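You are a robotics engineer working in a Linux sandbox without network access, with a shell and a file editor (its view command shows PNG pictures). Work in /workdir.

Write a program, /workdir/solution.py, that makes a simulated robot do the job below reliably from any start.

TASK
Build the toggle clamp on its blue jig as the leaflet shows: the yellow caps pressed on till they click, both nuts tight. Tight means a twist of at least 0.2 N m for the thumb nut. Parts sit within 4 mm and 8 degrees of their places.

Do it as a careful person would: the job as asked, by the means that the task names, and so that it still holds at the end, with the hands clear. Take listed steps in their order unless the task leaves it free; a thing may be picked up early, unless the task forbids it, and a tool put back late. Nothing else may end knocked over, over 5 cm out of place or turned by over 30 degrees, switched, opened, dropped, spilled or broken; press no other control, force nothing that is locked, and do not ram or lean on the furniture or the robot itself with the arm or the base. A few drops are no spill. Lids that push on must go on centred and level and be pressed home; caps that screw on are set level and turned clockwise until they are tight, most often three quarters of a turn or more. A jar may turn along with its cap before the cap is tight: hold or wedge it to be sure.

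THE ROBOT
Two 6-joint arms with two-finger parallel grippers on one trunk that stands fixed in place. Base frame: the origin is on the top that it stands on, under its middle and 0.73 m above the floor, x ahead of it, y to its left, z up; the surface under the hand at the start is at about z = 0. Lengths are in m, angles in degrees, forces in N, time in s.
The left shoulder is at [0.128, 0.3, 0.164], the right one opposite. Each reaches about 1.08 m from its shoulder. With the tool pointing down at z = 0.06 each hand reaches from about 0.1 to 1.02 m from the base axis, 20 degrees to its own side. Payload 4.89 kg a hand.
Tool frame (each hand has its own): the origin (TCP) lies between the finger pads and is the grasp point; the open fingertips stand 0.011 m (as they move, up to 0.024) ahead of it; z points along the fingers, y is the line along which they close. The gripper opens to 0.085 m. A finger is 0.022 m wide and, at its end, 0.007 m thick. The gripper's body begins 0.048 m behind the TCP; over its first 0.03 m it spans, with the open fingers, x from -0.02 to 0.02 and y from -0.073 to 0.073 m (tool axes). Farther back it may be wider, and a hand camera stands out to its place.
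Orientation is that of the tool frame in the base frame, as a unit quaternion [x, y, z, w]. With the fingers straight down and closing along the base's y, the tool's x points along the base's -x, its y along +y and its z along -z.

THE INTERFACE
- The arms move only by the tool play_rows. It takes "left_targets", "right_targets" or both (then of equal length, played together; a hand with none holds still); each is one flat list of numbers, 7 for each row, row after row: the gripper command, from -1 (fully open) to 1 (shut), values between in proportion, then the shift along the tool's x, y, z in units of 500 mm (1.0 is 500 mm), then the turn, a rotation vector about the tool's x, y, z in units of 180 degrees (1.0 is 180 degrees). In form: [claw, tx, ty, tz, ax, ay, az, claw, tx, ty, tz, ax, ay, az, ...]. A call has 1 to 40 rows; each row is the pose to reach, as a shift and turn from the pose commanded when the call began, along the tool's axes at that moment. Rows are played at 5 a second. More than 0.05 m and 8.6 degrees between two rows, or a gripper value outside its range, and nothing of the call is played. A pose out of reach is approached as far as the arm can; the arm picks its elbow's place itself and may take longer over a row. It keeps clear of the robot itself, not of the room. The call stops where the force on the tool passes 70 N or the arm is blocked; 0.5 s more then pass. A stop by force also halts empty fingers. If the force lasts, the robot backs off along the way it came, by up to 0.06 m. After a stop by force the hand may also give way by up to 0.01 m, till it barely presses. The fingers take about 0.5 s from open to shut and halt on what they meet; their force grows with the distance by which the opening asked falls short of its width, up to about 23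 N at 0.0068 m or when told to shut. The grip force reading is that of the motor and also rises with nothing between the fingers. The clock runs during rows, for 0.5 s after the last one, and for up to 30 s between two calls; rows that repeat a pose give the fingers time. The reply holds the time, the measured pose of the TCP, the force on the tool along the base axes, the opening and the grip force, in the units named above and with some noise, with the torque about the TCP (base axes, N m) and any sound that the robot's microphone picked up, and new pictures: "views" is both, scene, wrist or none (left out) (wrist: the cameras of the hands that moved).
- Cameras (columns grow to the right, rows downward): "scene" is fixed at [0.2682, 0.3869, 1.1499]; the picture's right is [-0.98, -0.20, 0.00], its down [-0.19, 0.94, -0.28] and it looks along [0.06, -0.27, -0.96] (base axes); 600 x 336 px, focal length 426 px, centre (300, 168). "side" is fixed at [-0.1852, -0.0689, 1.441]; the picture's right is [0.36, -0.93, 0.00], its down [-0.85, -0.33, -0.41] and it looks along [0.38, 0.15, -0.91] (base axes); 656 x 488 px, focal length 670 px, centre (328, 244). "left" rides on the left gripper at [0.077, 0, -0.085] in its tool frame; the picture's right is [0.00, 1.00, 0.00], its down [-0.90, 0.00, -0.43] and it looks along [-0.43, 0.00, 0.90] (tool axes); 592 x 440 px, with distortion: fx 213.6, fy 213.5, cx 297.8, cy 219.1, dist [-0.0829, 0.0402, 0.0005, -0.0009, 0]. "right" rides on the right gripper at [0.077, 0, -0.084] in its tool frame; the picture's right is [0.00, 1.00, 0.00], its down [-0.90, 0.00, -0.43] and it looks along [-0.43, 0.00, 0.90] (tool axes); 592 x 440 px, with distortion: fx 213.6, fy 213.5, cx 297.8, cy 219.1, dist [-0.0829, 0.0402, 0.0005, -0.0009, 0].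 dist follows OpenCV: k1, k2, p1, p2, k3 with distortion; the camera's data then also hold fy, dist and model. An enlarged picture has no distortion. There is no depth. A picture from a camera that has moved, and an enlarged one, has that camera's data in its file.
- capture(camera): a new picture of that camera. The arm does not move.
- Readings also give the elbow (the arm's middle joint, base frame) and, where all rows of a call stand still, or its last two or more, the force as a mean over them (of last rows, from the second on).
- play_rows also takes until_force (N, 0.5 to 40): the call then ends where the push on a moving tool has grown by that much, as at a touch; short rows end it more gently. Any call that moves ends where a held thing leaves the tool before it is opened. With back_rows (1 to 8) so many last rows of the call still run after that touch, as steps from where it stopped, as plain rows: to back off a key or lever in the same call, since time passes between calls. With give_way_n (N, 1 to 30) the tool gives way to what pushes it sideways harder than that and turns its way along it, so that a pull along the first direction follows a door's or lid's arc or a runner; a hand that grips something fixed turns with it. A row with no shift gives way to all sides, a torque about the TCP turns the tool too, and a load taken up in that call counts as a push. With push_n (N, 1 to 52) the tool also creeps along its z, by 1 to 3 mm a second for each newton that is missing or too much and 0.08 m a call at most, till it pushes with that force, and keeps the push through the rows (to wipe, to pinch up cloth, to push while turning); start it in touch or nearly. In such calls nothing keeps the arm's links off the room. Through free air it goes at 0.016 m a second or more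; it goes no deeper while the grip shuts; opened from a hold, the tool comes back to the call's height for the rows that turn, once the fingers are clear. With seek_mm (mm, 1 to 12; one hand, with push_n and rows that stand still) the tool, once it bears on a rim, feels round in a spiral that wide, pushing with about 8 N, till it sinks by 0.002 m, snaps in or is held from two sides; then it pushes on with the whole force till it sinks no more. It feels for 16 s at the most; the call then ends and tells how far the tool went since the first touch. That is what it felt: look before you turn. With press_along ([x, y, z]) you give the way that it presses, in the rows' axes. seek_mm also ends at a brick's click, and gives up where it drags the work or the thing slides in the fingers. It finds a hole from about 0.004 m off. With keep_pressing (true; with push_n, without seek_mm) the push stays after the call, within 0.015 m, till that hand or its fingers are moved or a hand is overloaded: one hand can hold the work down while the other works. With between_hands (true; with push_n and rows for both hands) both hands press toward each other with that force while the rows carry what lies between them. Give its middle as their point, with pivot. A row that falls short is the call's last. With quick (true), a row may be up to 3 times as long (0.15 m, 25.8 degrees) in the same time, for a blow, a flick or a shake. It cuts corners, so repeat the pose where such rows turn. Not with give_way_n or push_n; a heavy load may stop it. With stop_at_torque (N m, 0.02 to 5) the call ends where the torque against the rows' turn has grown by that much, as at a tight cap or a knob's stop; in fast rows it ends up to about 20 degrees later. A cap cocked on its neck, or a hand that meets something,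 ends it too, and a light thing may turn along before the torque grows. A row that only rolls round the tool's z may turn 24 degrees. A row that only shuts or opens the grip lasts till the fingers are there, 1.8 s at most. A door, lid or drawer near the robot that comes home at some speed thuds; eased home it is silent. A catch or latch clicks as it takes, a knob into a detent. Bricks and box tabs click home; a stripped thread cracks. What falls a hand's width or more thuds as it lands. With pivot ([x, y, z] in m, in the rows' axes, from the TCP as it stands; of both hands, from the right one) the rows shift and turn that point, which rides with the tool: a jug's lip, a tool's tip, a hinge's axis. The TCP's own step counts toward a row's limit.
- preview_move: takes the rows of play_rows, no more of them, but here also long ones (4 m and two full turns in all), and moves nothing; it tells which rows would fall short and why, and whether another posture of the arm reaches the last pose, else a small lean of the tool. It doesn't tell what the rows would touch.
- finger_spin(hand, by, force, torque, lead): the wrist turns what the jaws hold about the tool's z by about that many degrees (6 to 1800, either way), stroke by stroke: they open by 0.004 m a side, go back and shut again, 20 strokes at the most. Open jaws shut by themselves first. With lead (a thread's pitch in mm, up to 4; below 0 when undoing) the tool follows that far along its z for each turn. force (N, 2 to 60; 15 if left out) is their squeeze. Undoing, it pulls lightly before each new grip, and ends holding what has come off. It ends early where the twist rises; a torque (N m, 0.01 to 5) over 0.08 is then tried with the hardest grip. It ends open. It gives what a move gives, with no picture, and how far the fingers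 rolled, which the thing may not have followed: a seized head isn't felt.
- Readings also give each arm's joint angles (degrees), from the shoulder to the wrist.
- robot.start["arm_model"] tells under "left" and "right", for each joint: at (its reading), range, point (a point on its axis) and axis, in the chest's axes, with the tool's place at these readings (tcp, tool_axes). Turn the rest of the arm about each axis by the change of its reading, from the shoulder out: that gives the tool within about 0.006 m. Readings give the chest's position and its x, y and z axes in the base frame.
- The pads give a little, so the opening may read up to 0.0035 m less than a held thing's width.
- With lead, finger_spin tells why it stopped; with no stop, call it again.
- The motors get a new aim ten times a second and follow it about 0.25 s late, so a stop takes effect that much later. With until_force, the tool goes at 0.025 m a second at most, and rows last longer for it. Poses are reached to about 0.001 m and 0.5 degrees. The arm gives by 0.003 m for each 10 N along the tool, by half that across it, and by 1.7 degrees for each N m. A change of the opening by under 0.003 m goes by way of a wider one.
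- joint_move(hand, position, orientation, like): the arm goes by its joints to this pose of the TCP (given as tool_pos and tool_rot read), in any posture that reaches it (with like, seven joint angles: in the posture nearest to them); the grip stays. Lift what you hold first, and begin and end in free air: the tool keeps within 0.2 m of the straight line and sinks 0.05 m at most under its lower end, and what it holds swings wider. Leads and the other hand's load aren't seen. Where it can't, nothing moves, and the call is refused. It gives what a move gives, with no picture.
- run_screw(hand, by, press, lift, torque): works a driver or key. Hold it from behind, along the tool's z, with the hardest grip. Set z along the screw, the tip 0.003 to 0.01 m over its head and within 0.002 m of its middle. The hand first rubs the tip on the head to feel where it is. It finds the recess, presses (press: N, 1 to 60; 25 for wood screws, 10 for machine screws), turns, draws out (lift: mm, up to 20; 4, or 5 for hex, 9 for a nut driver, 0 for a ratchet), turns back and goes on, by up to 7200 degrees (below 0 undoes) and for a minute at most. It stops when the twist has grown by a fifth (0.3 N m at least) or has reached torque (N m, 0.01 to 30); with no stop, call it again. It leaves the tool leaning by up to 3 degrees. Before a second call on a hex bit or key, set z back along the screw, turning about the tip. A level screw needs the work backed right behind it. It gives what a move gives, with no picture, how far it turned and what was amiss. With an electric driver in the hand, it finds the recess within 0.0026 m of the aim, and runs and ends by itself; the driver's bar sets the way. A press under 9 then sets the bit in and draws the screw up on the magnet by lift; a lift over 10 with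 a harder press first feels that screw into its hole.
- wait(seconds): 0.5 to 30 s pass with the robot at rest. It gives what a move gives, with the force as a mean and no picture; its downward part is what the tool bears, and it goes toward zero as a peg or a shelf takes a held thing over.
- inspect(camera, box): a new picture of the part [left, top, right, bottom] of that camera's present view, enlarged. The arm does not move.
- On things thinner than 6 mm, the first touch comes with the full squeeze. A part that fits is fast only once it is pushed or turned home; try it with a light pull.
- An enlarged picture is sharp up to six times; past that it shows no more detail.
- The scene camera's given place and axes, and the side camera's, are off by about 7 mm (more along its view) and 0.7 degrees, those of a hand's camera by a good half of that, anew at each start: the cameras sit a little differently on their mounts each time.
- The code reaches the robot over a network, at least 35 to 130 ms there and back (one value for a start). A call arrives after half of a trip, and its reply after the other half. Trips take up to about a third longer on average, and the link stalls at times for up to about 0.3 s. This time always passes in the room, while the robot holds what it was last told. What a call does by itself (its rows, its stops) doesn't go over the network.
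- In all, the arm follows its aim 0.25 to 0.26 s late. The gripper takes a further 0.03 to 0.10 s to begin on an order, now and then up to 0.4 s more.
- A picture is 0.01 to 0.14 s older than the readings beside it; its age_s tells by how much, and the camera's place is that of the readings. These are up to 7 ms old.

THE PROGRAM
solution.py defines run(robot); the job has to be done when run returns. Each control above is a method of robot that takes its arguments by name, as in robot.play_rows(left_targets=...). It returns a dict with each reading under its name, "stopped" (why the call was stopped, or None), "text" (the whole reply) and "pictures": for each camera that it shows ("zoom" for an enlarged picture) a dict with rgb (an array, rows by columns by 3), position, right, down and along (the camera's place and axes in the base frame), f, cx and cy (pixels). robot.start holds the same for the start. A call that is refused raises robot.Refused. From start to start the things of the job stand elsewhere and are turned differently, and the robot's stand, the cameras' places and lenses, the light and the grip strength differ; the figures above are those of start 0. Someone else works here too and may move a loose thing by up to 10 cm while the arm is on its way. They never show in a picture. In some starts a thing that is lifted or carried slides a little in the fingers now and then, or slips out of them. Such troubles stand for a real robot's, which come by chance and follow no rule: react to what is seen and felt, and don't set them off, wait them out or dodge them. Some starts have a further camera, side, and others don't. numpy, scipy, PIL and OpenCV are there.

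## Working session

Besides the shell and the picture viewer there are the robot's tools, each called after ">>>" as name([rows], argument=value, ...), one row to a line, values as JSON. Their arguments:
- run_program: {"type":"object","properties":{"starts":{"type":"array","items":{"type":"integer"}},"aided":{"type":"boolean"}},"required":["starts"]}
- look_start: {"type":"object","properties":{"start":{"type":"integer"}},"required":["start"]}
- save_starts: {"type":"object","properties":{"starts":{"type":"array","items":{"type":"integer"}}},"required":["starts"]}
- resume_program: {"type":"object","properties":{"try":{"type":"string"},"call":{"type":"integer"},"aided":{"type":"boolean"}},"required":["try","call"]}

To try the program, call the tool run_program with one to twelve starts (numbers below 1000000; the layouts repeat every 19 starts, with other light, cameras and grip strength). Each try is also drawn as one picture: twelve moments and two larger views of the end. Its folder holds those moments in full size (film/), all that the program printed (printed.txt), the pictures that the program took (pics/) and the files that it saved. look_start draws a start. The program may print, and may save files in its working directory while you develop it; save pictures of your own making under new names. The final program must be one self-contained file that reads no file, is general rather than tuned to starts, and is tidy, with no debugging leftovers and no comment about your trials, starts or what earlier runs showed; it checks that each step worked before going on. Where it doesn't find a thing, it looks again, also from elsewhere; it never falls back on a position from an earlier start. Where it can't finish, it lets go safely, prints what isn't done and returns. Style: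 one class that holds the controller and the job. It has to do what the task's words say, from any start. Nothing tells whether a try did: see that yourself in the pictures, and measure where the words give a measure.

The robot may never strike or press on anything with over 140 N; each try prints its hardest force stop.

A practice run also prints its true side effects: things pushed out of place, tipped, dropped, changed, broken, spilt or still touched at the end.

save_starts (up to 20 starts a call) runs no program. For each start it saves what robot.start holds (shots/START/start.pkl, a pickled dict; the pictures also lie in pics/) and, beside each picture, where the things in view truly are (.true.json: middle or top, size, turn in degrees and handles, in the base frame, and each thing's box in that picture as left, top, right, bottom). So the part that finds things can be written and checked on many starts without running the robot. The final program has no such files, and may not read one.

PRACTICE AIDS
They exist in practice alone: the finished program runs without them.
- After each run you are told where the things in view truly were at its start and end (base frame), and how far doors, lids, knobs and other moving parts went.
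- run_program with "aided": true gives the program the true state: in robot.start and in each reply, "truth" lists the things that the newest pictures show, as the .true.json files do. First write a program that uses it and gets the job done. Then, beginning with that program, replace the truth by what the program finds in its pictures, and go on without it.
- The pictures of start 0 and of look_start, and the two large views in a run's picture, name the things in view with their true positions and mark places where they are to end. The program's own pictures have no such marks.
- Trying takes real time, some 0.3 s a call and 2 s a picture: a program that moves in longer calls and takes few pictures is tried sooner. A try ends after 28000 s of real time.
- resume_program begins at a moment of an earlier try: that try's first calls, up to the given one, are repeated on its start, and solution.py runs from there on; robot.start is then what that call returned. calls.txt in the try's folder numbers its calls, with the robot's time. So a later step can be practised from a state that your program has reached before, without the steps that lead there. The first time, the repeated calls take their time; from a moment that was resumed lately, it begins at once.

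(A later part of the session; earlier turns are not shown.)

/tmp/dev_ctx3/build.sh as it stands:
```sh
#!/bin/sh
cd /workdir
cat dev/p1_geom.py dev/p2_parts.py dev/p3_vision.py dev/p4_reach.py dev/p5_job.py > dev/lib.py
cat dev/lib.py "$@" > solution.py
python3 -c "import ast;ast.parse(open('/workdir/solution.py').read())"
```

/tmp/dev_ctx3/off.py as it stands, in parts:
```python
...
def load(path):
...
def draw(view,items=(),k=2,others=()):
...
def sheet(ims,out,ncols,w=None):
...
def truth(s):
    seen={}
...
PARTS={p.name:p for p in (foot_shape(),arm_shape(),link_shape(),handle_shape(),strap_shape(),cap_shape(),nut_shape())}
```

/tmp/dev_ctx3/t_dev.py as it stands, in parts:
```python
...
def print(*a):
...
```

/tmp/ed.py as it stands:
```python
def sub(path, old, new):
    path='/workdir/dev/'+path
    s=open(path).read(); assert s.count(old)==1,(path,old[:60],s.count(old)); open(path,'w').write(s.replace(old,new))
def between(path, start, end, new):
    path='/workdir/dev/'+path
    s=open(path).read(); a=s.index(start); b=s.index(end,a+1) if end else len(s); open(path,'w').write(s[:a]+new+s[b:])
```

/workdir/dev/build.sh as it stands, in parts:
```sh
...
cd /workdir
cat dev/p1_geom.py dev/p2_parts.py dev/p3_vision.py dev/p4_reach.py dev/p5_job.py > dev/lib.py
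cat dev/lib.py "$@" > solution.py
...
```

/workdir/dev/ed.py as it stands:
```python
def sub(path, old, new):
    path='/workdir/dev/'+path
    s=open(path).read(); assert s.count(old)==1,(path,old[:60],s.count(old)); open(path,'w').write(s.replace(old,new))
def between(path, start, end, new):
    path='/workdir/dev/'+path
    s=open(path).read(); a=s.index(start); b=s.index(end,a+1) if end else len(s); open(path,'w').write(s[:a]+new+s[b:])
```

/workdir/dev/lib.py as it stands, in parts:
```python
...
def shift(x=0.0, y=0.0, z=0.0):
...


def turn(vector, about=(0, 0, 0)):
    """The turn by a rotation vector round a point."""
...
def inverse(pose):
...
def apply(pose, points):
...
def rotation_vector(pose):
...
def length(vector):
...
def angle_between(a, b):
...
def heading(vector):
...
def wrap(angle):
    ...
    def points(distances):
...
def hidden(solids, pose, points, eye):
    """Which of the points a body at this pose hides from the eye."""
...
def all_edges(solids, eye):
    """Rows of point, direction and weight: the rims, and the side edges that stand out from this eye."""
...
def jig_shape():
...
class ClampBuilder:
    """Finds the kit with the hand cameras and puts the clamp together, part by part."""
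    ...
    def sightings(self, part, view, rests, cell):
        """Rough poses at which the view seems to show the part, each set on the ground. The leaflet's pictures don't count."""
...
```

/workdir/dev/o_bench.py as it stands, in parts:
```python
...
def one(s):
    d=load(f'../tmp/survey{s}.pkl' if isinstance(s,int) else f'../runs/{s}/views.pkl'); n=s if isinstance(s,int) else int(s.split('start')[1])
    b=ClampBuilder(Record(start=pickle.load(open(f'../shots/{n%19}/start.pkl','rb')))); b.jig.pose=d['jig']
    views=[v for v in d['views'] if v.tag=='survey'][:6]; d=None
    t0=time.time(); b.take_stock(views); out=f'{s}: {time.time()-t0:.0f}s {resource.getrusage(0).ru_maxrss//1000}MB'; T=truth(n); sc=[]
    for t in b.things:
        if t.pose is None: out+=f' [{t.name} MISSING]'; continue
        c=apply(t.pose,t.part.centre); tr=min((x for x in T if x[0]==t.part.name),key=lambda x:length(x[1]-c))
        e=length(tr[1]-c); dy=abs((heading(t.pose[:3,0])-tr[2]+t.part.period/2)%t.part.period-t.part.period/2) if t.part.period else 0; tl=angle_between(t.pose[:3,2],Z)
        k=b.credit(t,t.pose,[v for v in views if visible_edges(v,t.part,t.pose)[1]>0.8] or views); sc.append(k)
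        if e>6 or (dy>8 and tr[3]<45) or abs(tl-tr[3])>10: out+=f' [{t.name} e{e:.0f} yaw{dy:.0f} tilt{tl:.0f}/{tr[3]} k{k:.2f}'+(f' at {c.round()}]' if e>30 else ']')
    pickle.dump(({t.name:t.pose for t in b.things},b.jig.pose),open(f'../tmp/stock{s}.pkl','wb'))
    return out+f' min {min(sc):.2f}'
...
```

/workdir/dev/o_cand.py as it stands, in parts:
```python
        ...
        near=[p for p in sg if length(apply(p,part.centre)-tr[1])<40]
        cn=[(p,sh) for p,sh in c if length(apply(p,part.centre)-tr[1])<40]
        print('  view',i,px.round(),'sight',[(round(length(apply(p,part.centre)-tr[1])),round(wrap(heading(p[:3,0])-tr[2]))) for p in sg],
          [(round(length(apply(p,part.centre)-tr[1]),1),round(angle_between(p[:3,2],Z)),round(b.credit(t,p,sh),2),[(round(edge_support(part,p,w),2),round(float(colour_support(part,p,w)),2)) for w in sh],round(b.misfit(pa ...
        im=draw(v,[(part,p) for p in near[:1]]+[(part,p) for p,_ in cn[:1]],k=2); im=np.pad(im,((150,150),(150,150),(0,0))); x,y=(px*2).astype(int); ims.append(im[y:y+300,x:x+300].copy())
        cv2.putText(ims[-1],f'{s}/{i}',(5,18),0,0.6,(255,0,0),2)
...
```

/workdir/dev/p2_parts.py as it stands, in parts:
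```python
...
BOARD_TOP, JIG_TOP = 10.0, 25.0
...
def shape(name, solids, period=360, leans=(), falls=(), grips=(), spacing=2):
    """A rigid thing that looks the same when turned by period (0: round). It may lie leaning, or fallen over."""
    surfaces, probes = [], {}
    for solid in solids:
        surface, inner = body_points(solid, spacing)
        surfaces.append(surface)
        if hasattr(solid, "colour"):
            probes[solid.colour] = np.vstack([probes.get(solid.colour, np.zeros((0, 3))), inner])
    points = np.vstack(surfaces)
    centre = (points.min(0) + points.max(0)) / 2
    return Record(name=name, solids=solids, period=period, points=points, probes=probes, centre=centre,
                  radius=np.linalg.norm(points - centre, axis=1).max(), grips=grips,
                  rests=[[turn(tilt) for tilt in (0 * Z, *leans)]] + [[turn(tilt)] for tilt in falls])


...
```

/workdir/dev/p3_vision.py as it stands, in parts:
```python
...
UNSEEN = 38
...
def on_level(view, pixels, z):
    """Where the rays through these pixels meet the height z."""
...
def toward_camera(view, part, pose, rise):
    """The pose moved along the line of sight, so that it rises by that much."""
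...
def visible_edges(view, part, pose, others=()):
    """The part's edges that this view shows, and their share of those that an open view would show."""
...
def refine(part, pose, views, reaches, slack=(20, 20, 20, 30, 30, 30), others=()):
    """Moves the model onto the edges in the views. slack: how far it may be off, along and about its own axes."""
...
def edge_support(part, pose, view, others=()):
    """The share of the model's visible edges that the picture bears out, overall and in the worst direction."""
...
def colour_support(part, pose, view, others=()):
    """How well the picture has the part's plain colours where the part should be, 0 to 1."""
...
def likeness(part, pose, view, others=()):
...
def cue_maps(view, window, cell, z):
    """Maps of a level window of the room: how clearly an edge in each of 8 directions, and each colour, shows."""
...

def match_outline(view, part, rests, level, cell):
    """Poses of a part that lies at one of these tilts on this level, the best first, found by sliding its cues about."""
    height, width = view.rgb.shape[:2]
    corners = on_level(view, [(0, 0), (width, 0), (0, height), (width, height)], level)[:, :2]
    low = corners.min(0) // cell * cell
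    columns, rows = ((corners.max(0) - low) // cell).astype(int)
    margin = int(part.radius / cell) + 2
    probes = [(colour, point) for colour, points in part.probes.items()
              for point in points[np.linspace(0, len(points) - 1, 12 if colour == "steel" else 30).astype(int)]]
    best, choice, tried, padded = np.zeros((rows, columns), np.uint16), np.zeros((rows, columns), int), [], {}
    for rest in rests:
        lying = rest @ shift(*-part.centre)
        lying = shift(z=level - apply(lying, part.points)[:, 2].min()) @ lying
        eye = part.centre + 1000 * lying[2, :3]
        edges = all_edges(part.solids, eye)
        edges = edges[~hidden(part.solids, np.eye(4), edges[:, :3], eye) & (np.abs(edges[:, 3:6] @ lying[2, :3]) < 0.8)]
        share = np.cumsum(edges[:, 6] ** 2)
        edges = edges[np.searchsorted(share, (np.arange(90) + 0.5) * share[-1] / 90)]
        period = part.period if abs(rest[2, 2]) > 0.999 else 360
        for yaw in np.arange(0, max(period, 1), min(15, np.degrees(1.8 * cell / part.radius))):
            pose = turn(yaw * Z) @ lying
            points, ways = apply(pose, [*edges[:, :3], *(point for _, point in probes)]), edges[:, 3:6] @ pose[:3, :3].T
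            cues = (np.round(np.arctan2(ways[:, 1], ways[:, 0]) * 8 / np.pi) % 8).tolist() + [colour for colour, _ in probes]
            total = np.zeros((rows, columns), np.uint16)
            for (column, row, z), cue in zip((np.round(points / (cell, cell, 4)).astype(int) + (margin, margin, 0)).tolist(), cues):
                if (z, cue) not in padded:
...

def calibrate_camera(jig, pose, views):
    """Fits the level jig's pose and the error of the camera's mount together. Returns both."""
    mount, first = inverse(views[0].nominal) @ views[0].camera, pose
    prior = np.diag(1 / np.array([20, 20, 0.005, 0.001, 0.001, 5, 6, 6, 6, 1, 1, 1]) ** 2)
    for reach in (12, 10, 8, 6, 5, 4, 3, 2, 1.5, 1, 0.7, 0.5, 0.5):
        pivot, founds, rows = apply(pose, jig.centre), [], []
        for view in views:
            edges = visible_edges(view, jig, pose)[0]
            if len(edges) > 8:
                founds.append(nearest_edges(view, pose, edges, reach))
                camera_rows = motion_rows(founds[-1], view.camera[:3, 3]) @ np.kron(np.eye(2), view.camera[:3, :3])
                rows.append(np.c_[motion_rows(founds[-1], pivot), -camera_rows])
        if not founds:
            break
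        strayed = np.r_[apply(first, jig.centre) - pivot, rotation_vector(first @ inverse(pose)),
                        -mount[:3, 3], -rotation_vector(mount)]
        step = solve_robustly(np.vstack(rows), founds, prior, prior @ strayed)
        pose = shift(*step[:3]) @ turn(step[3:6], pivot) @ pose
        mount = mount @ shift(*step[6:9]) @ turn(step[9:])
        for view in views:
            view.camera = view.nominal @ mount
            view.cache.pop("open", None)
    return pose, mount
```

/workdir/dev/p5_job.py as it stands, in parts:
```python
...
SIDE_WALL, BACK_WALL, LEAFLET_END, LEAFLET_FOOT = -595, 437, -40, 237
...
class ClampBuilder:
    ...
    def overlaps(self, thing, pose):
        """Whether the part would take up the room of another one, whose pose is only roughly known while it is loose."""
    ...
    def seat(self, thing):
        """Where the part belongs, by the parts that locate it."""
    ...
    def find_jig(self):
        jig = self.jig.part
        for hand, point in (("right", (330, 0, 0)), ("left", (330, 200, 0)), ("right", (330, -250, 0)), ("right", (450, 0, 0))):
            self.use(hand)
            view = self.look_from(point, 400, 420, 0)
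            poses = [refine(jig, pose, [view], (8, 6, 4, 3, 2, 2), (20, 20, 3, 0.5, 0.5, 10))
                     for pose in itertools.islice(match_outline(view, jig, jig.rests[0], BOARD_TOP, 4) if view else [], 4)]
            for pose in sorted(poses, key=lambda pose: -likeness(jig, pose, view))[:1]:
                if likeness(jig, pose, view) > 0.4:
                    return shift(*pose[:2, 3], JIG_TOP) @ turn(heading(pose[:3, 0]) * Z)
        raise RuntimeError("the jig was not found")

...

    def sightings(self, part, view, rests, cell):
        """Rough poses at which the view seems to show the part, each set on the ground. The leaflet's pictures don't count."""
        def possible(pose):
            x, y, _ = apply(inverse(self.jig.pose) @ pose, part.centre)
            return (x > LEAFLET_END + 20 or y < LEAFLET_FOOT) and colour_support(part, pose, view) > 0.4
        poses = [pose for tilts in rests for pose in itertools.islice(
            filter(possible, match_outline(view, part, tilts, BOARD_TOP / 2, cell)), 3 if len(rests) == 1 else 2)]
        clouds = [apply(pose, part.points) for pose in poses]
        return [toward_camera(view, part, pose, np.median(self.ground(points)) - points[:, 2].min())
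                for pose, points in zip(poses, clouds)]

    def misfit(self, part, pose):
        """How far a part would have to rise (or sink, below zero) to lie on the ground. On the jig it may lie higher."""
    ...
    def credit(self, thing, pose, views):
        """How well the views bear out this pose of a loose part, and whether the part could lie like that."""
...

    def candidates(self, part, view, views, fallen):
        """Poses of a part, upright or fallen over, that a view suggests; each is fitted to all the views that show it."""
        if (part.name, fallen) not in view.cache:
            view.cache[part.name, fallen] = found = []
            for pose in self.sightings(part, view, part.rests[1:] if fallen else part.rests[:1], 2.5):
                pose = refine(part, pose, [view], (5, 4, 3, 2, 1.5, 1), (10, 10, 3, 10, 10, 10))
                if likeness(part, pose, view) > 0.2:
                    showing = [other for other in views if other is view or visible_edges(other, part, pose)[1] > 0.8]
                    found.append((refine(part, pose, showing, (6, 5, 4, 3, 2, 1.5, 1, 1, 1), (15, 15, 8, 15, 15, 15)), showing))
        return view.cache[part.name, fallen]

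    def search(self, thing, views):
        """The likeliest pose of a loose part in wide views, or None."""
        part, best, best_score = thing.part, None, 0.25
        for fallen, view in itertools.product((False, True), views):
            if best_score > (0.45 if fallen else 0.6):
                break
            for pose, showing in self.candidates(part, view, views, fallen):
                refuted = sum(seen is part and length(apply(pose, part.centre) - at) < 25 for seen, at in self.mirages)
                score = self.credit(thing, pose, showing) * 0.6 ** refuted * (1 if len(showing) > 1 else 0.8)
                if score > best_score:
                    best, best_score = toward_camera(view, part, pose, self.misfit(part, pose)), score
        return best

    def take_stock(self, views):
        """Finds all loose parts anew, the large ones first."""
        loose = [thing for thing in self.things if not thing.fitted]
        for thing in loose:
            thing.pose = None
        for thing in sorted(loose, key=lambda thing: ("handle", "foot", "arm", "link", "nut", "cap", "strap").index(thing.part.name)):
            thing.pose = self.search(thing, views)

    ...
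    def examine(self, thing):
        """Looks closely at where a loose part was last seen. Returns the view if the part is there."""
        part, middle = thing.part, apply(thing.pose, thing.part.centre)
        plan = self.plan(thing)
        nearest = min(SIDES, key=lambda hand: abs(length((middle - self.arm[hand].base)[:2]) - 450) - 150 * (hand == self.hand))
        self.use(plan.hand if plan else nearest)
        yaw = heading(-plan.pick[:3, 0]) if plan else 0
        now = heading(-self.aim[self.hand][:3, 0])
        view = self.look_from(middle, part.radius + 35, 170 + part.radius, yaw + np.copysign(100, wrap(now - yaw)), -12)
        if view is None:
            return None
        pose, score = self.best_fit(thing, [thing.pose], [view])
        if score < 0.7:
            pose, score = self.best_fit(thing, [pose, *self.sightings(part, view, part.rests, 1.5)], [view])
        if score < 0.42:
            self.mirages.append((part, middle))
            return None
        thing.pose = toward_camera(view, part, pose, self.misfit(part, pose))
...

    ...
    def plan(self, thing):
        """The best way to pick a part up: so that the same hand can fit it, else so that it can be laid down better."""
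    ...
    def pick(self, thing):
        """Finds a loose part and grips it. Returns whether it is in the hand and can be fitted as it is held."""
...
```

View /workdir/tmp/b.png

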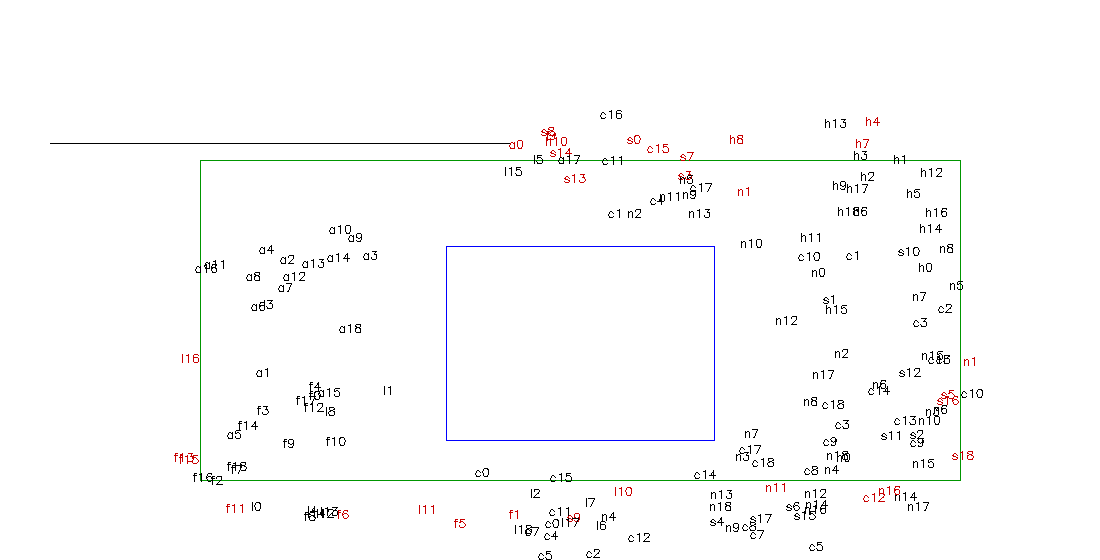

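```bash
cd /workdir/dev; python3 - <<'E'
from off import *
jig=jig_shape()
for s in range(19):
    d=load(f'../tmp/survey{s}.pkl'); vs=[v for v in d['views'] if v.tag in('survey','calibrate')][:16 if len(d['views'])==17 else 14]
    m={v.hand:inverse(v.nominal)@v.camera for v in vs}
    print(s,' '.join(f"{v.tag[0]}{v.hand[0]}{edge_support(jig,d['jig'],v):.2f}" for v in vs), [(m[h][:3,3].round(1),rotation_vector(m[h]).round(2)) for h in m] if s in (11,12) else '')
d=load('../tmp/survey12.pkl'); vs=[v for v in d['views'] if v.tag=='survey'][3:]
A=PARTS['arm']; tr=[x for x in truth(12) if x[0]=='arm'][0]
p=shift(*tr[1])@turn(tr[2]*Z)@shift(*-A.centre); p=refine(A,p,[vs[2]],(4,3,2,1.5,1,1),(10,10,.1,.1,.1,10))
ims=[draw(v,[(A,p),(jig,d['jig'])],k=1) for v in vs]
d=load('../tmp/survey11.pkl'); vs=[v for v in d['views'] if v.tag=='survey'][3:]
b=ClampBuilder(Record(start=pickle.load(open(f'/workdir/shots/11/start.pkl','rb')))); b.jig.pose=d['jig']; F=PARTS['foot']
ims+=[draw(v,[(F,p) for p in b.sightings(F,v,F.rests[:1],2.5)],k=1) for v in vs]
sheet(ims,'../tmp/a.png',3)
E
```

```text
0 sr0.90 sr0.86 sr0.00 sl0.90 sl0.83 sl0.00 
1 sr0.76 sr0.51 sr0.00 sl0.78 sl0.58 sl0.00 
2 sr0.83 sr0.82 sr0.00 sl0.90 sl0.81 sl0.00 
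3 sr0.84 sr0.16 sr0.00 sl0.90 sl0.48 sl0.00 
4 sr0.75 sr0.80 sr0.00 sl0.90 sl0.75 sl0.00 
5 sr0.62 sr0.35 sr0.00 sl0.85 sl0.88 sl0.00 
6 sr0.79 sr0.73 sr0.00 sl0.72 sl0.60 sl0.00 
7 sr0.91 sr0.84 sr0.00 cr0.85 cr0.52 cr0.74 cr0.83 sl0.93 sl0.92 sl0.00 cl0.97 cl0.89 cl0.91 cl0.95 
8 sr0.67 sr0.74 sr0.00 sl0.92 sl0.86 sl0.00 
9 sr0.91 sr0.88 sr0.00 sl0.83 sl0.85 sl0.00 
10 sr0.95 sr0.85 sr0.00 cr0.88 cr0.91 cr0.89 cr0.94 sl0.93 sl0.86 sl0.00 cl0.95 cl0.93 cl0.89 cl0.76 
11 sr0.85 sr0.87 sr0.00 cr0.69 cr0.88 cr0.63 cr0.67 sl0.88 sl0.87 sl0.00 cl0.93 cl0.95 cl0.88 cl0.89 [(array([-1.5, -0.2,  6.1]), array([ 0.02,  0.29, -0.27])), (array([-3.,  2.,  6.]), array([0.19, 0.12, 0.  ]))]
12 sr0.68 sr0.69 sr0.00 sl0.75 sl0.68 sl0.00 [(array([1.9, 2.4, 3.1]), array([-0.03,  0.3 , -0.2 ])), (array([-1.1,  1. ,  2.1]), array([-0.05, -0.37,  0.29]))]
13 sr0.92 sr0.78 sr0.00 cr0.89 cr0.96 cr0.85 cr0.90 sl0.93 sl0.93 sl0.00 cl0.87 cl0.95 cl0.81 cl0.93 
14 sr0.93 sr0.91 sr0.00 cr0.91 cr0.79 cr0.91 cr0.86 sl0.92 sl0.89 sl0.00 cl0.84 cl0.84 cl0.89 cl0.76 
15 sr0.93 sr0.83 sr0.00 cr0.95 cr0.82 cr0.95 cr0.95 sl0.93 sl0.91 sl0.00 cl0.94 cl0.97 cl0.84 cl0.90 
16 sr0.89 sr0.81 sr0.00 cr0.61 cr0.88 cr0.79 cr0.85 sl0.91 sl0.93 sl0.00 cl0.97 cl0.98 cl0.92 cl0.93 
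17 sr0.94 sr0.83 sr0.00 cr0.92 cr0.80 cr0.75 cr0.91 sl0.92 sl0.78 sl0.00 cl0.97 cl0.91 cl0.85 cl0.91 
18 sr0.93 sr0.89 sr0.00 cr0.87 cr0.85 cr0.65 cr0.84 sl0.93 sl0.90 sl0.00 cl0.93 cl0.95 cl0.87 cl0.92 
```

View /workdir/tmp/a.png

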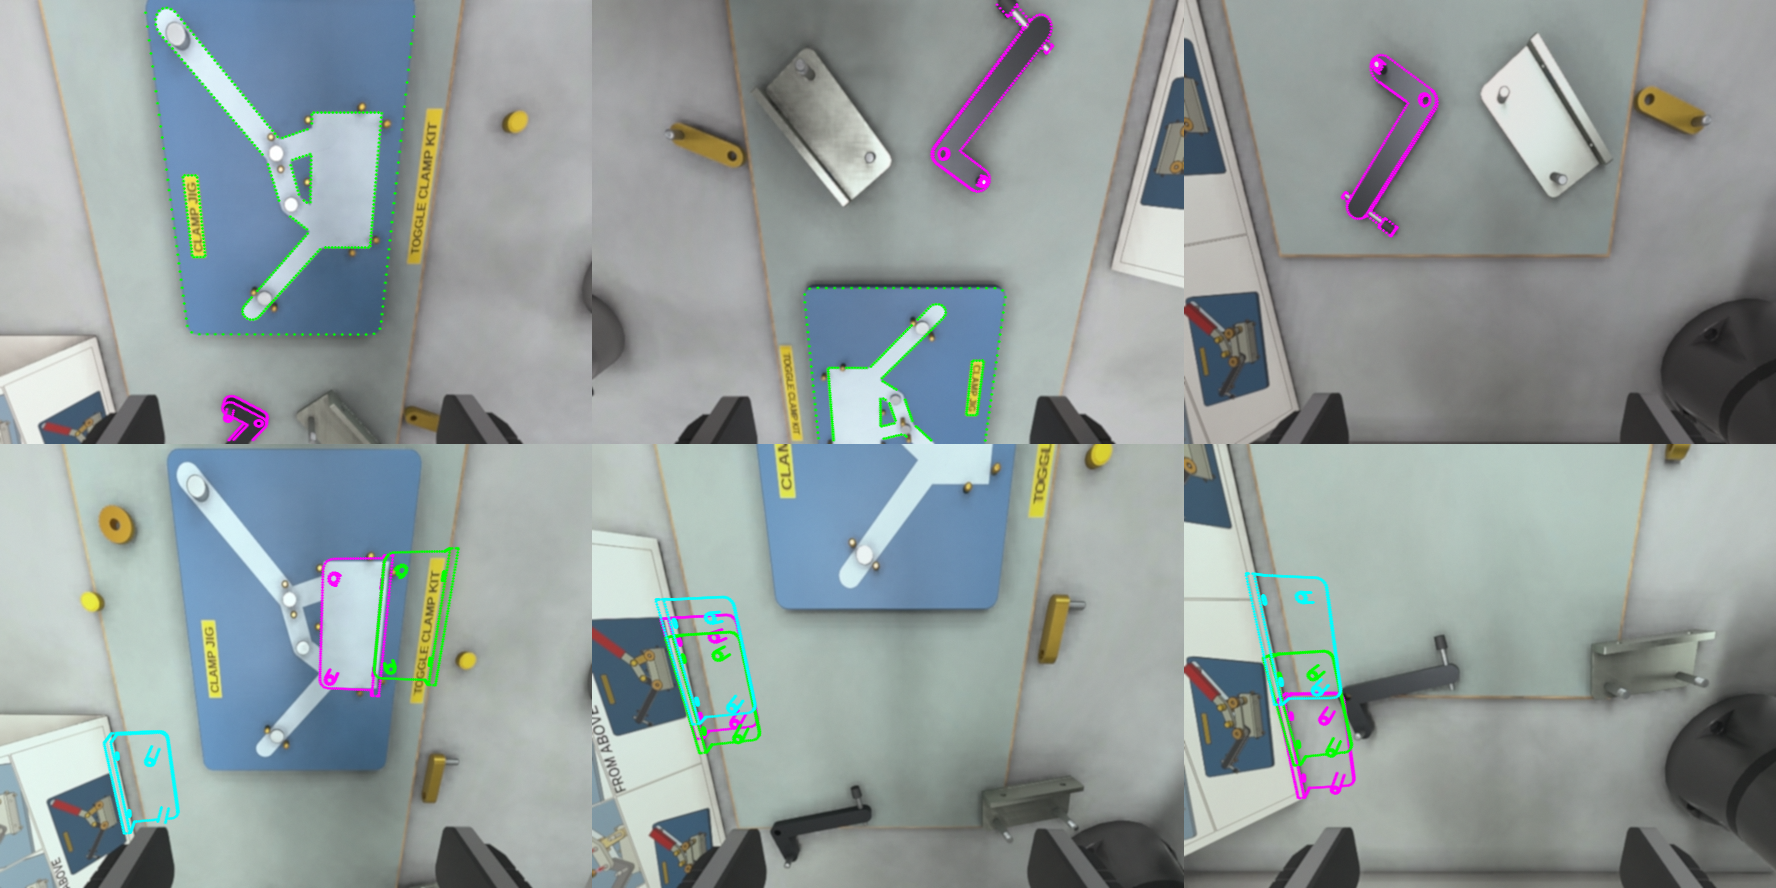

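```bash
cd /workdir/dev; python3 - <<'E'
from ed import *
sub('p3_vision.py','''        share = np.cumsum(edges[:, 6] ** 2)
''','''        kinship = np.abs(edges[:, 3:6] @ edges[:, 3:6].T) ** 16 @ edges[:, 6] ** 2
        share = np.cumsum(edges[:, 6] ** 2 / np.sqrt(kinship))
''')
sub('p5_job.py','''            x, y, _ = apply(inverse(self.jig.pose) @ pose, part.centre)
            return (x > LEAFLET_END + 20 or y < LEAFLET_FOOT) and colour_support(part, pose, view) > 0.4''',
'''            x, y, _ = apply(inverse(self.jig.pose) @ pose, part.points[::10]).T
            return ((x < LEAFLET_END - 30) & (y > LEAFLET_FOOT)).mean() < 0.15 and colour_support(part, pose, view) > 0.4''')
between('p5_job.py','    def candidates','    def take_stock','''    def candidates(self, part, view, views, fallen):
        """Poses of a part, upright or fallen over, that a view suggests, each with its likeness in all views that show it."""
        def fitted(pose, view):
            return refine(part, pose, [view], (5, 4, 3, 2, 1.5, 1), (10, 10, 3, 10, 10, 10))
        if (part.name, fallen) not in view.cache:
            view.cache[part.name, fallen] = found = []
            for pose in self.sightings(part, view, part.rests[1:] if fallen else part.rests[:1], 2.5):
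                pose = fitted(pose, view)
                scores = [likeness(part, pose, view)]
                if scores[0] > 0.25:
                    pose = toward_camera(view, part, pose, self.misfit(part, pose) / 2)
                    scores += [likeness(part, fitted(pose, other), other) for other in views
                               if other is not view and visible_edges(other, part, pose)[1] > 0.8] or [0.7 * scores[0]]
                    found.append((pose, np.mean(scores) / (1 + (self.misfit(part, pose) / 6) ** 2)))
        return view.cache[part.name, fallen]

    def search(self, thing, views):
        """The likeliest pose of a loose part in wide views, or None."""
        part, best, best_score = thing.part, None, 0.25
        for fallen, view in itertools.product((False, True), views):
            if best_score > (0.5 if fallen else 0.65):
                break
            for pose, score in self.candidates(part, view, views, fallen):
                score *= 0.6 ** sum(seen is part and length(apply(pose, part.centre) - at) < 25 for seen, at in self.mirages)
                if score > best_score and not self.overlaps(thing, pose):
                    best, best_score = pose, score
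        return best

''')
sub('o_bench.py',"k=b.credit(t,t.pose,[v for v in views if visible_edges(v,t.part,t.pose)[1]>0.8] or views); sc.append(k)",
 """C=[c for v in views for f in (0,1) for c in v.cache.get((t.part.name,f),[])]; k=max(c[1] for c in C if c[0] is t.pose); sc.append(k)
        F=[c[1] for c in C if min(length(x[1]-apply(c[0],t.part.centre)) for x in T if x[0] in PARTS)>40]
        if F and max(F)>k-0.15: out+=f' ({t.name} {k:.2f} false {max(F):.2f})'""")
E
./build.sh dev/t_dev.py dev/t_full.py; time OMP_NUM_THREADS=1 python3 o_bench.py
```

```text
0: 40s 221MB min 0.49
1: 28s 193MB min 0.58
2: 31s 215MB min 0.50
3: 31s 205MB min 0.60
4: 33s 216MB [handle e9 yaw4 tilt6/8 k0.64] min 0.64
5: 29s 197MB min 0.64
6: 32s 227MB min 0.56
7: 44s 246MB (foot 0.36 false 0.34) [foot e6 yaw7 tilt10/0 k0.36] min 0.36
8: 50s 220MB (strap 0.47 false 0.47) [strap e3 yaw1 tilt20/10 k0.47] min 0.47
9: 39s 228MB (foot 0.48 false 0.37) min 0.48
10: 28s 211MB min 0.61
11: 52s 247MB [link e19 yaw3 tilt91/90 k0.48] (right cap 0.50 false 0.41) [right cap e13 yaw0 tilt172/0 k0.50] [right nut e5 yaw0 tilt27/49 k0.43] min 0.43
12: 46s 216MB (handle 0.29 false 0.29) [handle e634 yaw174 tilt90/0 k0.29 at [ -4. -68.  20.]] min 0.29
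13: 39s 243MB [strap e8 yaw0 tilt15/8 k0.64] min 0.57
14: 42s 245MB (foot 0.46 false 0.38) [foot e7 yaw0 tilt10/0 k0.46] min 0.46
15: 37s 245MB [left cap e2 yaw0 tilt4/88 k0.52] (right cap 0.46 false 0.35) [right cap e8 yaw0 tilt43/0 k0.46] min 0.46
16: 38s 241MB [strap e7 yaw0 tilt11/8 k0.58] [left nut e2 yaw0 tilt9/21 k0.61] min 0.53
17: 32s 232MB min 0.58
18: 34s 234MB min 0.64
real	6m8.665s
user	10m47.597s
sys	0m15.477s
```

```bash
cd /workdir/dev; python3 - <<'E'
from ed import *
between('o_cand.py',"        cn=[(p,sh)","        im=draw",'''        cn=[(p,sh) for p,sh in c if length(apply(p,part.centre)-tr[1])<40]
        print('  view',i,px.round(),'sight',[(round(length(apply(p,part.centre)-tr[1])),round(wrap(heading(p[:3,0])-tr[2]))) for p in sg],
          [(round(length(apply(p,part.centre)-tr[1]),1),round(angle_between(p[:3,2],Z)),round(float(sh),2),(round(edge_support(part,p,v),2),round(float(colour_support(part,p,v)),2)),round(float(b.misfit(part,p)),1)) for p,sh in cn])
''')
E
OMP_NUM_THREADS=1 python3 o_cand.py handle 12 4 8;  cp ../tmp/a.png ../tmp/b.png; OMP_NUM_THREADS=1 python3 o_cand.py foot 7 14 9; python3 -c "
import cv2,numpy as np
cv2.imwrite('../tmp/a.png',np.vstack([cv2.imread('../tmp/b.png'),cv2.imread('../tmp/a.png')]))"
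```

```text
12 truth (array([ 519., -428.,   17.]), 41.0, 0)
  view 1 [455. 375.] sight [(73, -174), (82, -171), (66, -164)] []
  view 2 [488. 224.] sight [(14, -1), (73, -174), (40, 11)] [(4.4, 5, 0.25, (0.55, 1.0), 6.8)]
4 truth (array([ 572., -322.,   12.]), -155.0, 8)
  view 1 [516. 329.] sight [(8, 4), (38, 10), (74, -177)] [(2.9, 9, 0.59, (0.76, 1.0), 1.4)]
  view 2 [560. 162.] sight [(8, 1), (63, 170), (70, -177)] [(1.5, 15, 0.19, (0.31, 0.88), 6.4)]
8 truth (array([554., -86.,  13.]), -87.0, 11)
  view 0 [499. 353.] sight [(10, 0), (79, -178), (41, -12)] [(3.4, 9, 0.43, (0.58, 1.0), 4.3)]
  view 1 [539. 190.] sight [(9, -3), (39, -12), (77, 176)] [(2.6, 10, 0.48, (0.55, 1.0), 3.5)]
7 truth (array([223., 361.,  32.]), 79.0, 0)
  view 4 [408. 363.] sight [(8, 6), (198, 175), (312, 10)] [(6.5, 10, 0.36, (0.39, 1.0), 0.3)]
  view 5 [430. 217.] sight [(8, 2), (308, 10), (288, 10)] [(8.4, 16, 0.31, (0.37, 1.0), 4.3)]
14 truth (array([267., 305.,  32.]), 88.0, 0)
  view 4 [363. 360.] sight [(3, 5), (276, 5), (195, -130)] [(1.7, 6, 0.35, (0.41, 1.0), 2.5)]
  view 5 [376. 213.] sight [(8, 1), (263, 5), (238, 5)] [(6.5, 10, 0.46, (0.51, 1.0), 1.9)]
9 truth (array([250., 310.,  32.]), 31.0, 0)
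  view 4 [380. 333.] sight [(7, 1), (204, 29), (22, -3)] [(7.5, 13, 0.36, (0.38, 1.0), 2.2), (21.5, 7, 0.21, (0.28, 1.0), 0.5)]
  view 5 [398. 156.] sight [(1, 1), (296, 62), (258, 62)] [(1.0, 3, 0.48, (0.45, 1.0), 4.0)]
```

View /workdir/tmp/a.png

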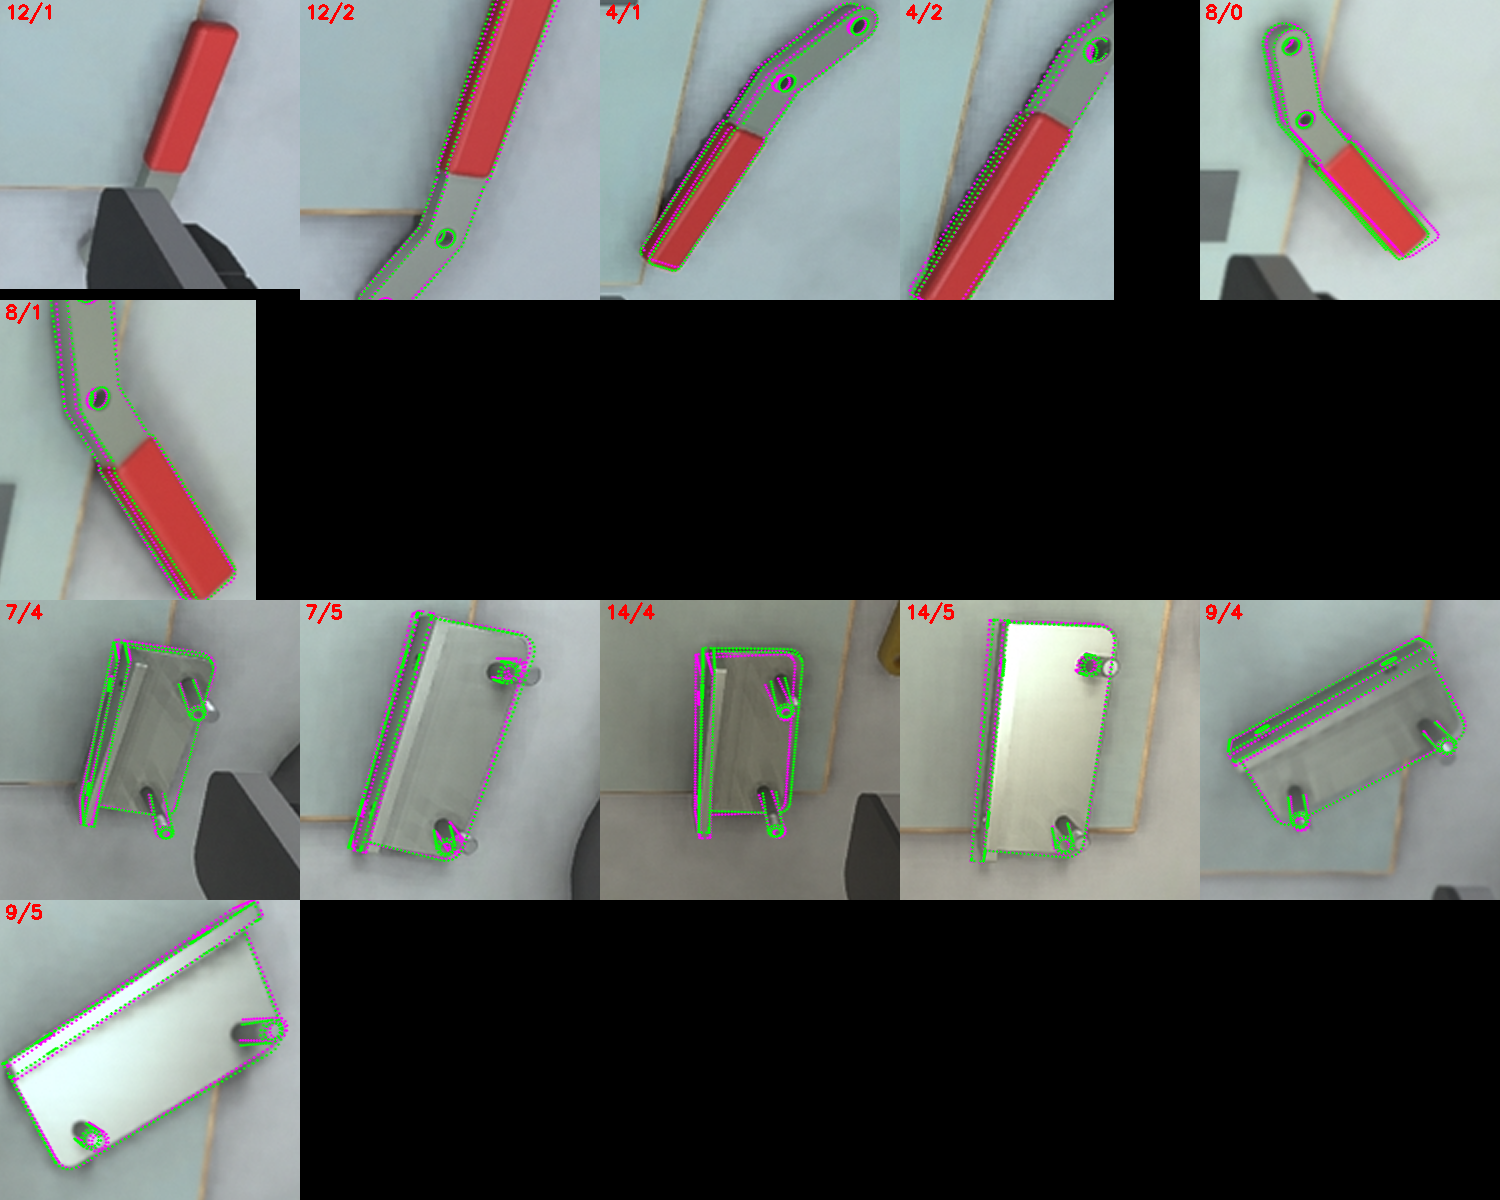

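```bash
cd /workdir/dev; python3 - <<'E'
from ed import *
between('p3_vision.py','def match_outline','\n\ndef calibrate_camera','''def match_outline(view, part, tilt, level, cell):
    """Poses of a part that lies at this tilt on this level, the best first, found by sliding its cues about."""
    height, width = view.rgb.shape[:2]
    corners = on_level(view, [(0, 0), (width, 0), (0, height), (width, height)], level)[:, :2]
    low = corners.min(0) // cell * cell
    columns, rows = ((corners.max(0) - low) // cell).astype(int)
    lying = turn(tilt) @ shift(*-part.centre)
    lying = shift(z=level - apply(lying, part.points)[:, 2].min()) @ lying
    eye = part.centre + 1000 * lying[2, :3]
    edges = all_edges(part.solids, eye)
    edges = edges[~hidden(part.solids, np.eye(4), edges[:, :3], eye) & (np.abs(edges[:, 3:6] @ lying[2, :3]) < 0.8)]
    parallels = np.abs(edges[:, 3:6] @ edges[:, 3:6].T) ** 16 @ edges[:, 6] ** 2
    share = np.cumsum(edges[:, 6] ** 2 / np.sqrt(parallels))
    edges = edges[np.searchsorted(share, (np.arange(90) + 0.5) * share[-1] / 90)]
    probes = [(colour, point) for colour, points in part.probes.items()
              for point in points[np.linspace(0, len(points) - 1, 12 if colour == "steel" else 30).astype(int)]]
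    period, margin = part.period if abs(lying[2, 2]) > 0.999 else 360, int(part.radius / cell) + 2
    best, best_yaw, padded = np.zeros((rows, columns), np.uint16), np.zeros((rows, columns)), {}
    for yaw in np.arange(0, max(period, 1), min(15, np.degrees(1.8 * cell / part.radius))):
        pose = turn(yaw * Z) @ lying
        points, ways = apply(pose, [*edges[:, :3], *(point for _, point in probes)]), edges[:, 3:6] @ pose[:3, :3].T
        cues = (np.round(np.arctan2(ways[:, 1], ways[:, 0]) * 8 / np.pi) % 8).tolist() + [colour for colour, _ in probes]
        total = np.zeros((rows, columns), np.uint16)
        for (column, row, z), cue in zip((np.round(points / (cell, cell, 4)).astype(int) + (margin, margin, 0)).tolist(), cues):
            if (z, cue) not in padded:
                cue_map = cue_maps(view, (*low, columns, rows), cell, 4 * z)[cue]
                padded[z, cue] = np.pad(cue_map, margin, constant_values=UNSEEN).astype(np.uint16)
            total += padded[z, cue][row:row + rows, column:column + columns]
        best_yaw[total > best] = yaw
        np.maximum(best, total, out=best)
    peaks = np.argwhere(best == cv2.dilate(best, np.ones((7, 7), np.uint8)))
    for row, column in peaks[np.argsort(-1.0 * best[tuple(peaks.T)])][:40]:
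        yield shift(*(low + cell * np.array([column, row]))) @ turn(best_yaw[row, column] * Z) @ lying
''')
sub('p2_parts.py','rests=[[turn(tilt) for tilt in (0 * Z, *leans)]] + [[turn(tilt)] for tilt in falls])','leans=[0 * Z, *leans], falls=list(falls))')
sub('p5_job.py','match_outline(view, jig, jig.rests[0], BOARD_TOP, 4)','match_outline(view, jig, 0 * Z, BOARD_TOP, 4)')
sub('p5_job.py','def sightings(self, part, view, rests, cell)','def sightings(self, part, view, tilts, cell)')
sub('p5_job.py','''        poses = [pose for tilts in rests for pose in itertools.islice(
            filter(possible, match_outline(view, part, tilts, BOARD_TOP / 2, cell)), 3 if len(rests) == 1 else 2)]''',
'''        poses = [pose for tilt in tilts for pose in itertools.islice(
            filter(possible, match_outline(view, part, tilt, BOARD_TOP / 2, cell)), 2 if any(tilt) else 4)]''')
sub('p5_job.py','part.rests[1:] if fallen else part.rests[:1]','part.falls if fallen else part.leans')
sub('p5_job.py','self.sightings(part, view, part.rests, 1.5)','self.sightings(part, view, part.leans + part.falls, 1.5)')
sub('p5_job.py','''                scores = [likeness(part, pose, view)]
                if scores[0] > 0.25:
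                    pose = toward_camera(view, part, pose, self.misfit(part, pose) / 2)
''','''                if likeness(part, pose, view) > 0.25:
                    pose = fitted(toward_camera(view, part, pose, self.misfit(part, pose)), view)
                    scores = [likeness(part, pose, view)]
''')
sub('p5_job.py','(self.misfit(part, pose) / 6) ** 2)))','(self.misfit(part, pose) / 12) ** 2)))')
sub('o_cand.py','part.rests[:1]','part.leans')
E
./build.sh dev/t_dev.py dev/t_full.py; grep -n "rests" p*.py; time OMP_NUM_THREADS=1 python3 o_bench.py
```

```text
0: 36s 201MB min 0.57
1: 21s 172MB min 0.59
2: 41s 207MB min 0.57
3: 35s 196MB min 0.66
4: 38s 202MB min 0.64
5: 30s 181MB min 0.66
6: 38s 198MB min 0.57
7: 43s 220MB min 0.64
8: 52s 201MB (strap 0.48 false 0.48) [strap e337 yaw37 tilt74/10 k0.48 at [226.  71.  19.]] min 0.48
9: 37s 206MB min 0.56
10: 31s 202MB min 0.62
11: 55s 216MB [link e19 yaw1 tilt92/90 k0.51] [right nut e7 yaw0 tilt29/49 k0.49] min 0.49
12: 46s 191MB min 0.55
13: 42s 226MB min 0.60
14: 33s 213MB min 0.66
15: 44s 230MB [right cap e2 yaw0 tilt16/88 k0.55] min 0.55
16: 47s 214MB [strap e3 yaw0 tilt21/8 k0.60] min 0.58
17: 51s 217MB min 0.60
18: 48s 219MB min 0.64
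real	6m32.787s
user	12m13.547s
sys	0m14.574s
```

```bash
cd /workdir/dev; python3 - <<'E'
from ed import *
sub('p5_job.py','''                score *= 0.6 ** sum(seen is part and length(apply(pose, part.centre) - at) < 25 for seen, at in self.mirages)
''','''                refuted = sum(seen is part and length(apply(pose, part.centre) - at) < 25 for seen, at in self.mirages)
                score *= 0.85 ** fallen * 0.6 ** refuted
''')
E
./build.sh dev/t_dev.py dev/t_full.py
cat > o_plan.py <<'E'
from off import *
import multiprocessing as mp
def one(s):
    P,J=pickle.load(open(f'../tmp/stock{s}.pkl','rb')); b=ClampBuilder(Record(start=pickle.load(open(f'../shots/{s}/start.pkl','rb')))); b.jig.pose=J; T=truth(s)
    for t in b.things:
        t.pose=P[t.name]; c=apply(t.pose,t.part.centre); tr=min((x for x in T if x[0]==t.part.name),key=lambda x:length(x[1]-c))
        if tr[3]<2: t.pose=shift(*tr[1])@turn(tr[2]*Z)@shift(*-t.part.centre); t.pose=shift(z=b.misfit(t.part,t.pose))@t.pose
        else: t.pose=shift(*(tr[1]-c))@t.pose
    out=f'{s}:'; t0=time.time()
    for t in b.things:
        p=b.plan(t)
        if p is None or p.cost>7 or not p.fits: out+=f' [{t.name} {apply(t.pose,t.part.centre).round()} t{angle_between(t.pose[:3,2],Z):.0f} '+(f'{p.hand} fits={p.fits} c{p.cost:.1f} lean{angle_between(p.pick[:3,2],-Z):.0f}]' if p else 'NONE]')
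        if p: b.hand=p.hand
        t.pose=b.seat(t); t.fitted=True
    return out+f' {time.time()-t0:.0f}s'
if __name__=='__main__':
    with mp.Pool(2) as p:
        for o in p.imap(one,list(map(int,sys.argv[1:])) or range(19)): print(o,flush=True)
E
OMP_NUM_THREADS=1 python3 o_bench.py 8;  time OMP_NUM_THREADS=1 python3 o_plan.py
```

```text
8: 53s 198MB (strap 0.47 false 0.48) [strap e3 yaw1 tilt21/10 k0.47] min 0.47
0: [arm [548. 133.  23.] t7 right fits=True c19.6 lean10] [link [186. 391.  15.] t0 NONE] 16s
1: [right nut [ 331. -320.    9.] t20 right fits=True c10.2 lean20] 6s
2: [link [200.  13.  15.] t0 right fits=False c7.1 lean15] [left cap [140. -43.   6.] t0 right fits=True c8.6 lean0] 15s
3: 6s
4: [link [182. 235.  15.] t0 right fits=True c29.7 lean30] 7s
5: [foot [169. 188.  28.] t5 left fits=True c8.7 lean10] [link [533. 110.  25.] t0 right fits=True c9.1 lean0] 6s
6: [foot [179. 306.  28.] t8 left fits=True c15.1 lean14] [link [168.  47.  15.] t0 left fits=True c9.2 lean0] 8s
7: [link [191.   7.  15.] t0 right fits=True c13.5 lean0] 7s
8: [foot [176. 338.  22.] t0 left fits=True c26.5 lean30] [link [281. 318.  25.] t0 left fits=True c8.9 lean0] [strap [561. 102.  13.] t21 left fits=True c10.4 lean21] 10s
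9: [link [557.  47.  20.] t12 left fits=False c8.5 lean21] 11s
10: [link [151. -22.  23.] t16 right fits=False c6.9 lean15] [right cap [ 249. -369.    6.] t0 left fits=True c8.5 lean0] 13s
11: [foot [184. 316.  29.] t7 right fits=True c15.8 lean23] [link [183. 124.   9.] t92 right fits=False c16.6 lean6] [right nut [ 205. -223.   12.] t29 right fits=False c7.5 lean9] 19s
12: [link [180. 177.  15.] t0 right fits=True c15.2 lean0] [right cap [ 195. -370.    8.] t93 left fits=False c16.7 lean18] [left nut [ 199. -311.    7.] t0 left fits=False c8.4 lean30] 19s
13: [foot [236. 469.  29.] t11 left fits=True c10.8 lean22] [link [182. 323.  15.] t0 NONE] [handle [ 570. -181.    7.] t0 left fits=True c8.9 lean0] 14s
14: [link [179. 236.  15.] t0 left fits=True c25.7 lean30] [strap [540.  -7.  14.] t16 left fits=True c16.9 lean15] [left nut [ 197. -351.    7.] t0 left fits=False c8.3 lean30] [right nut [ 189. -262.    7.] t0 right fits=False c7.8 lean15] 26s
15: [link [521.  39.  25.] t0 right fits=True c8.9 lean0] [right cap [ 544. -104.    8.] t16 right fits=True c14.4 lean11] [strap [ 177. -251.    8.] t0 right fits=True c10.7 lean15] 14s
16: [link [334. 361.  23.] t15 left fits=True c10.1 lean15] [right cap [  82. -175.    6.] t0 right fits=True c7.1 lean0] [strap [ 293. -395.   14.] t21 NONE] [left nut [ 203. -336.    9.] t12 right fits=False c9.8 lean34] [right nut [ 184. -262.    7.] t0 right fits=False c5.4 lean15] 36s
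17: [link [170. -19.  15.] t0 right fits=True c10.0 lean0] [right nut [ 187. -365.    7.] t0 right fits=False c8.6 lean30] 15s
18: [link [164.  29.  15.] t0 right fits=True c9.6 lean0] [strap [ 237. -409.   14.] t8 left fits=True c10.3 lean8] 8s
real	2m12.383s
user	4m14.446s
sys	0m0.365s
```

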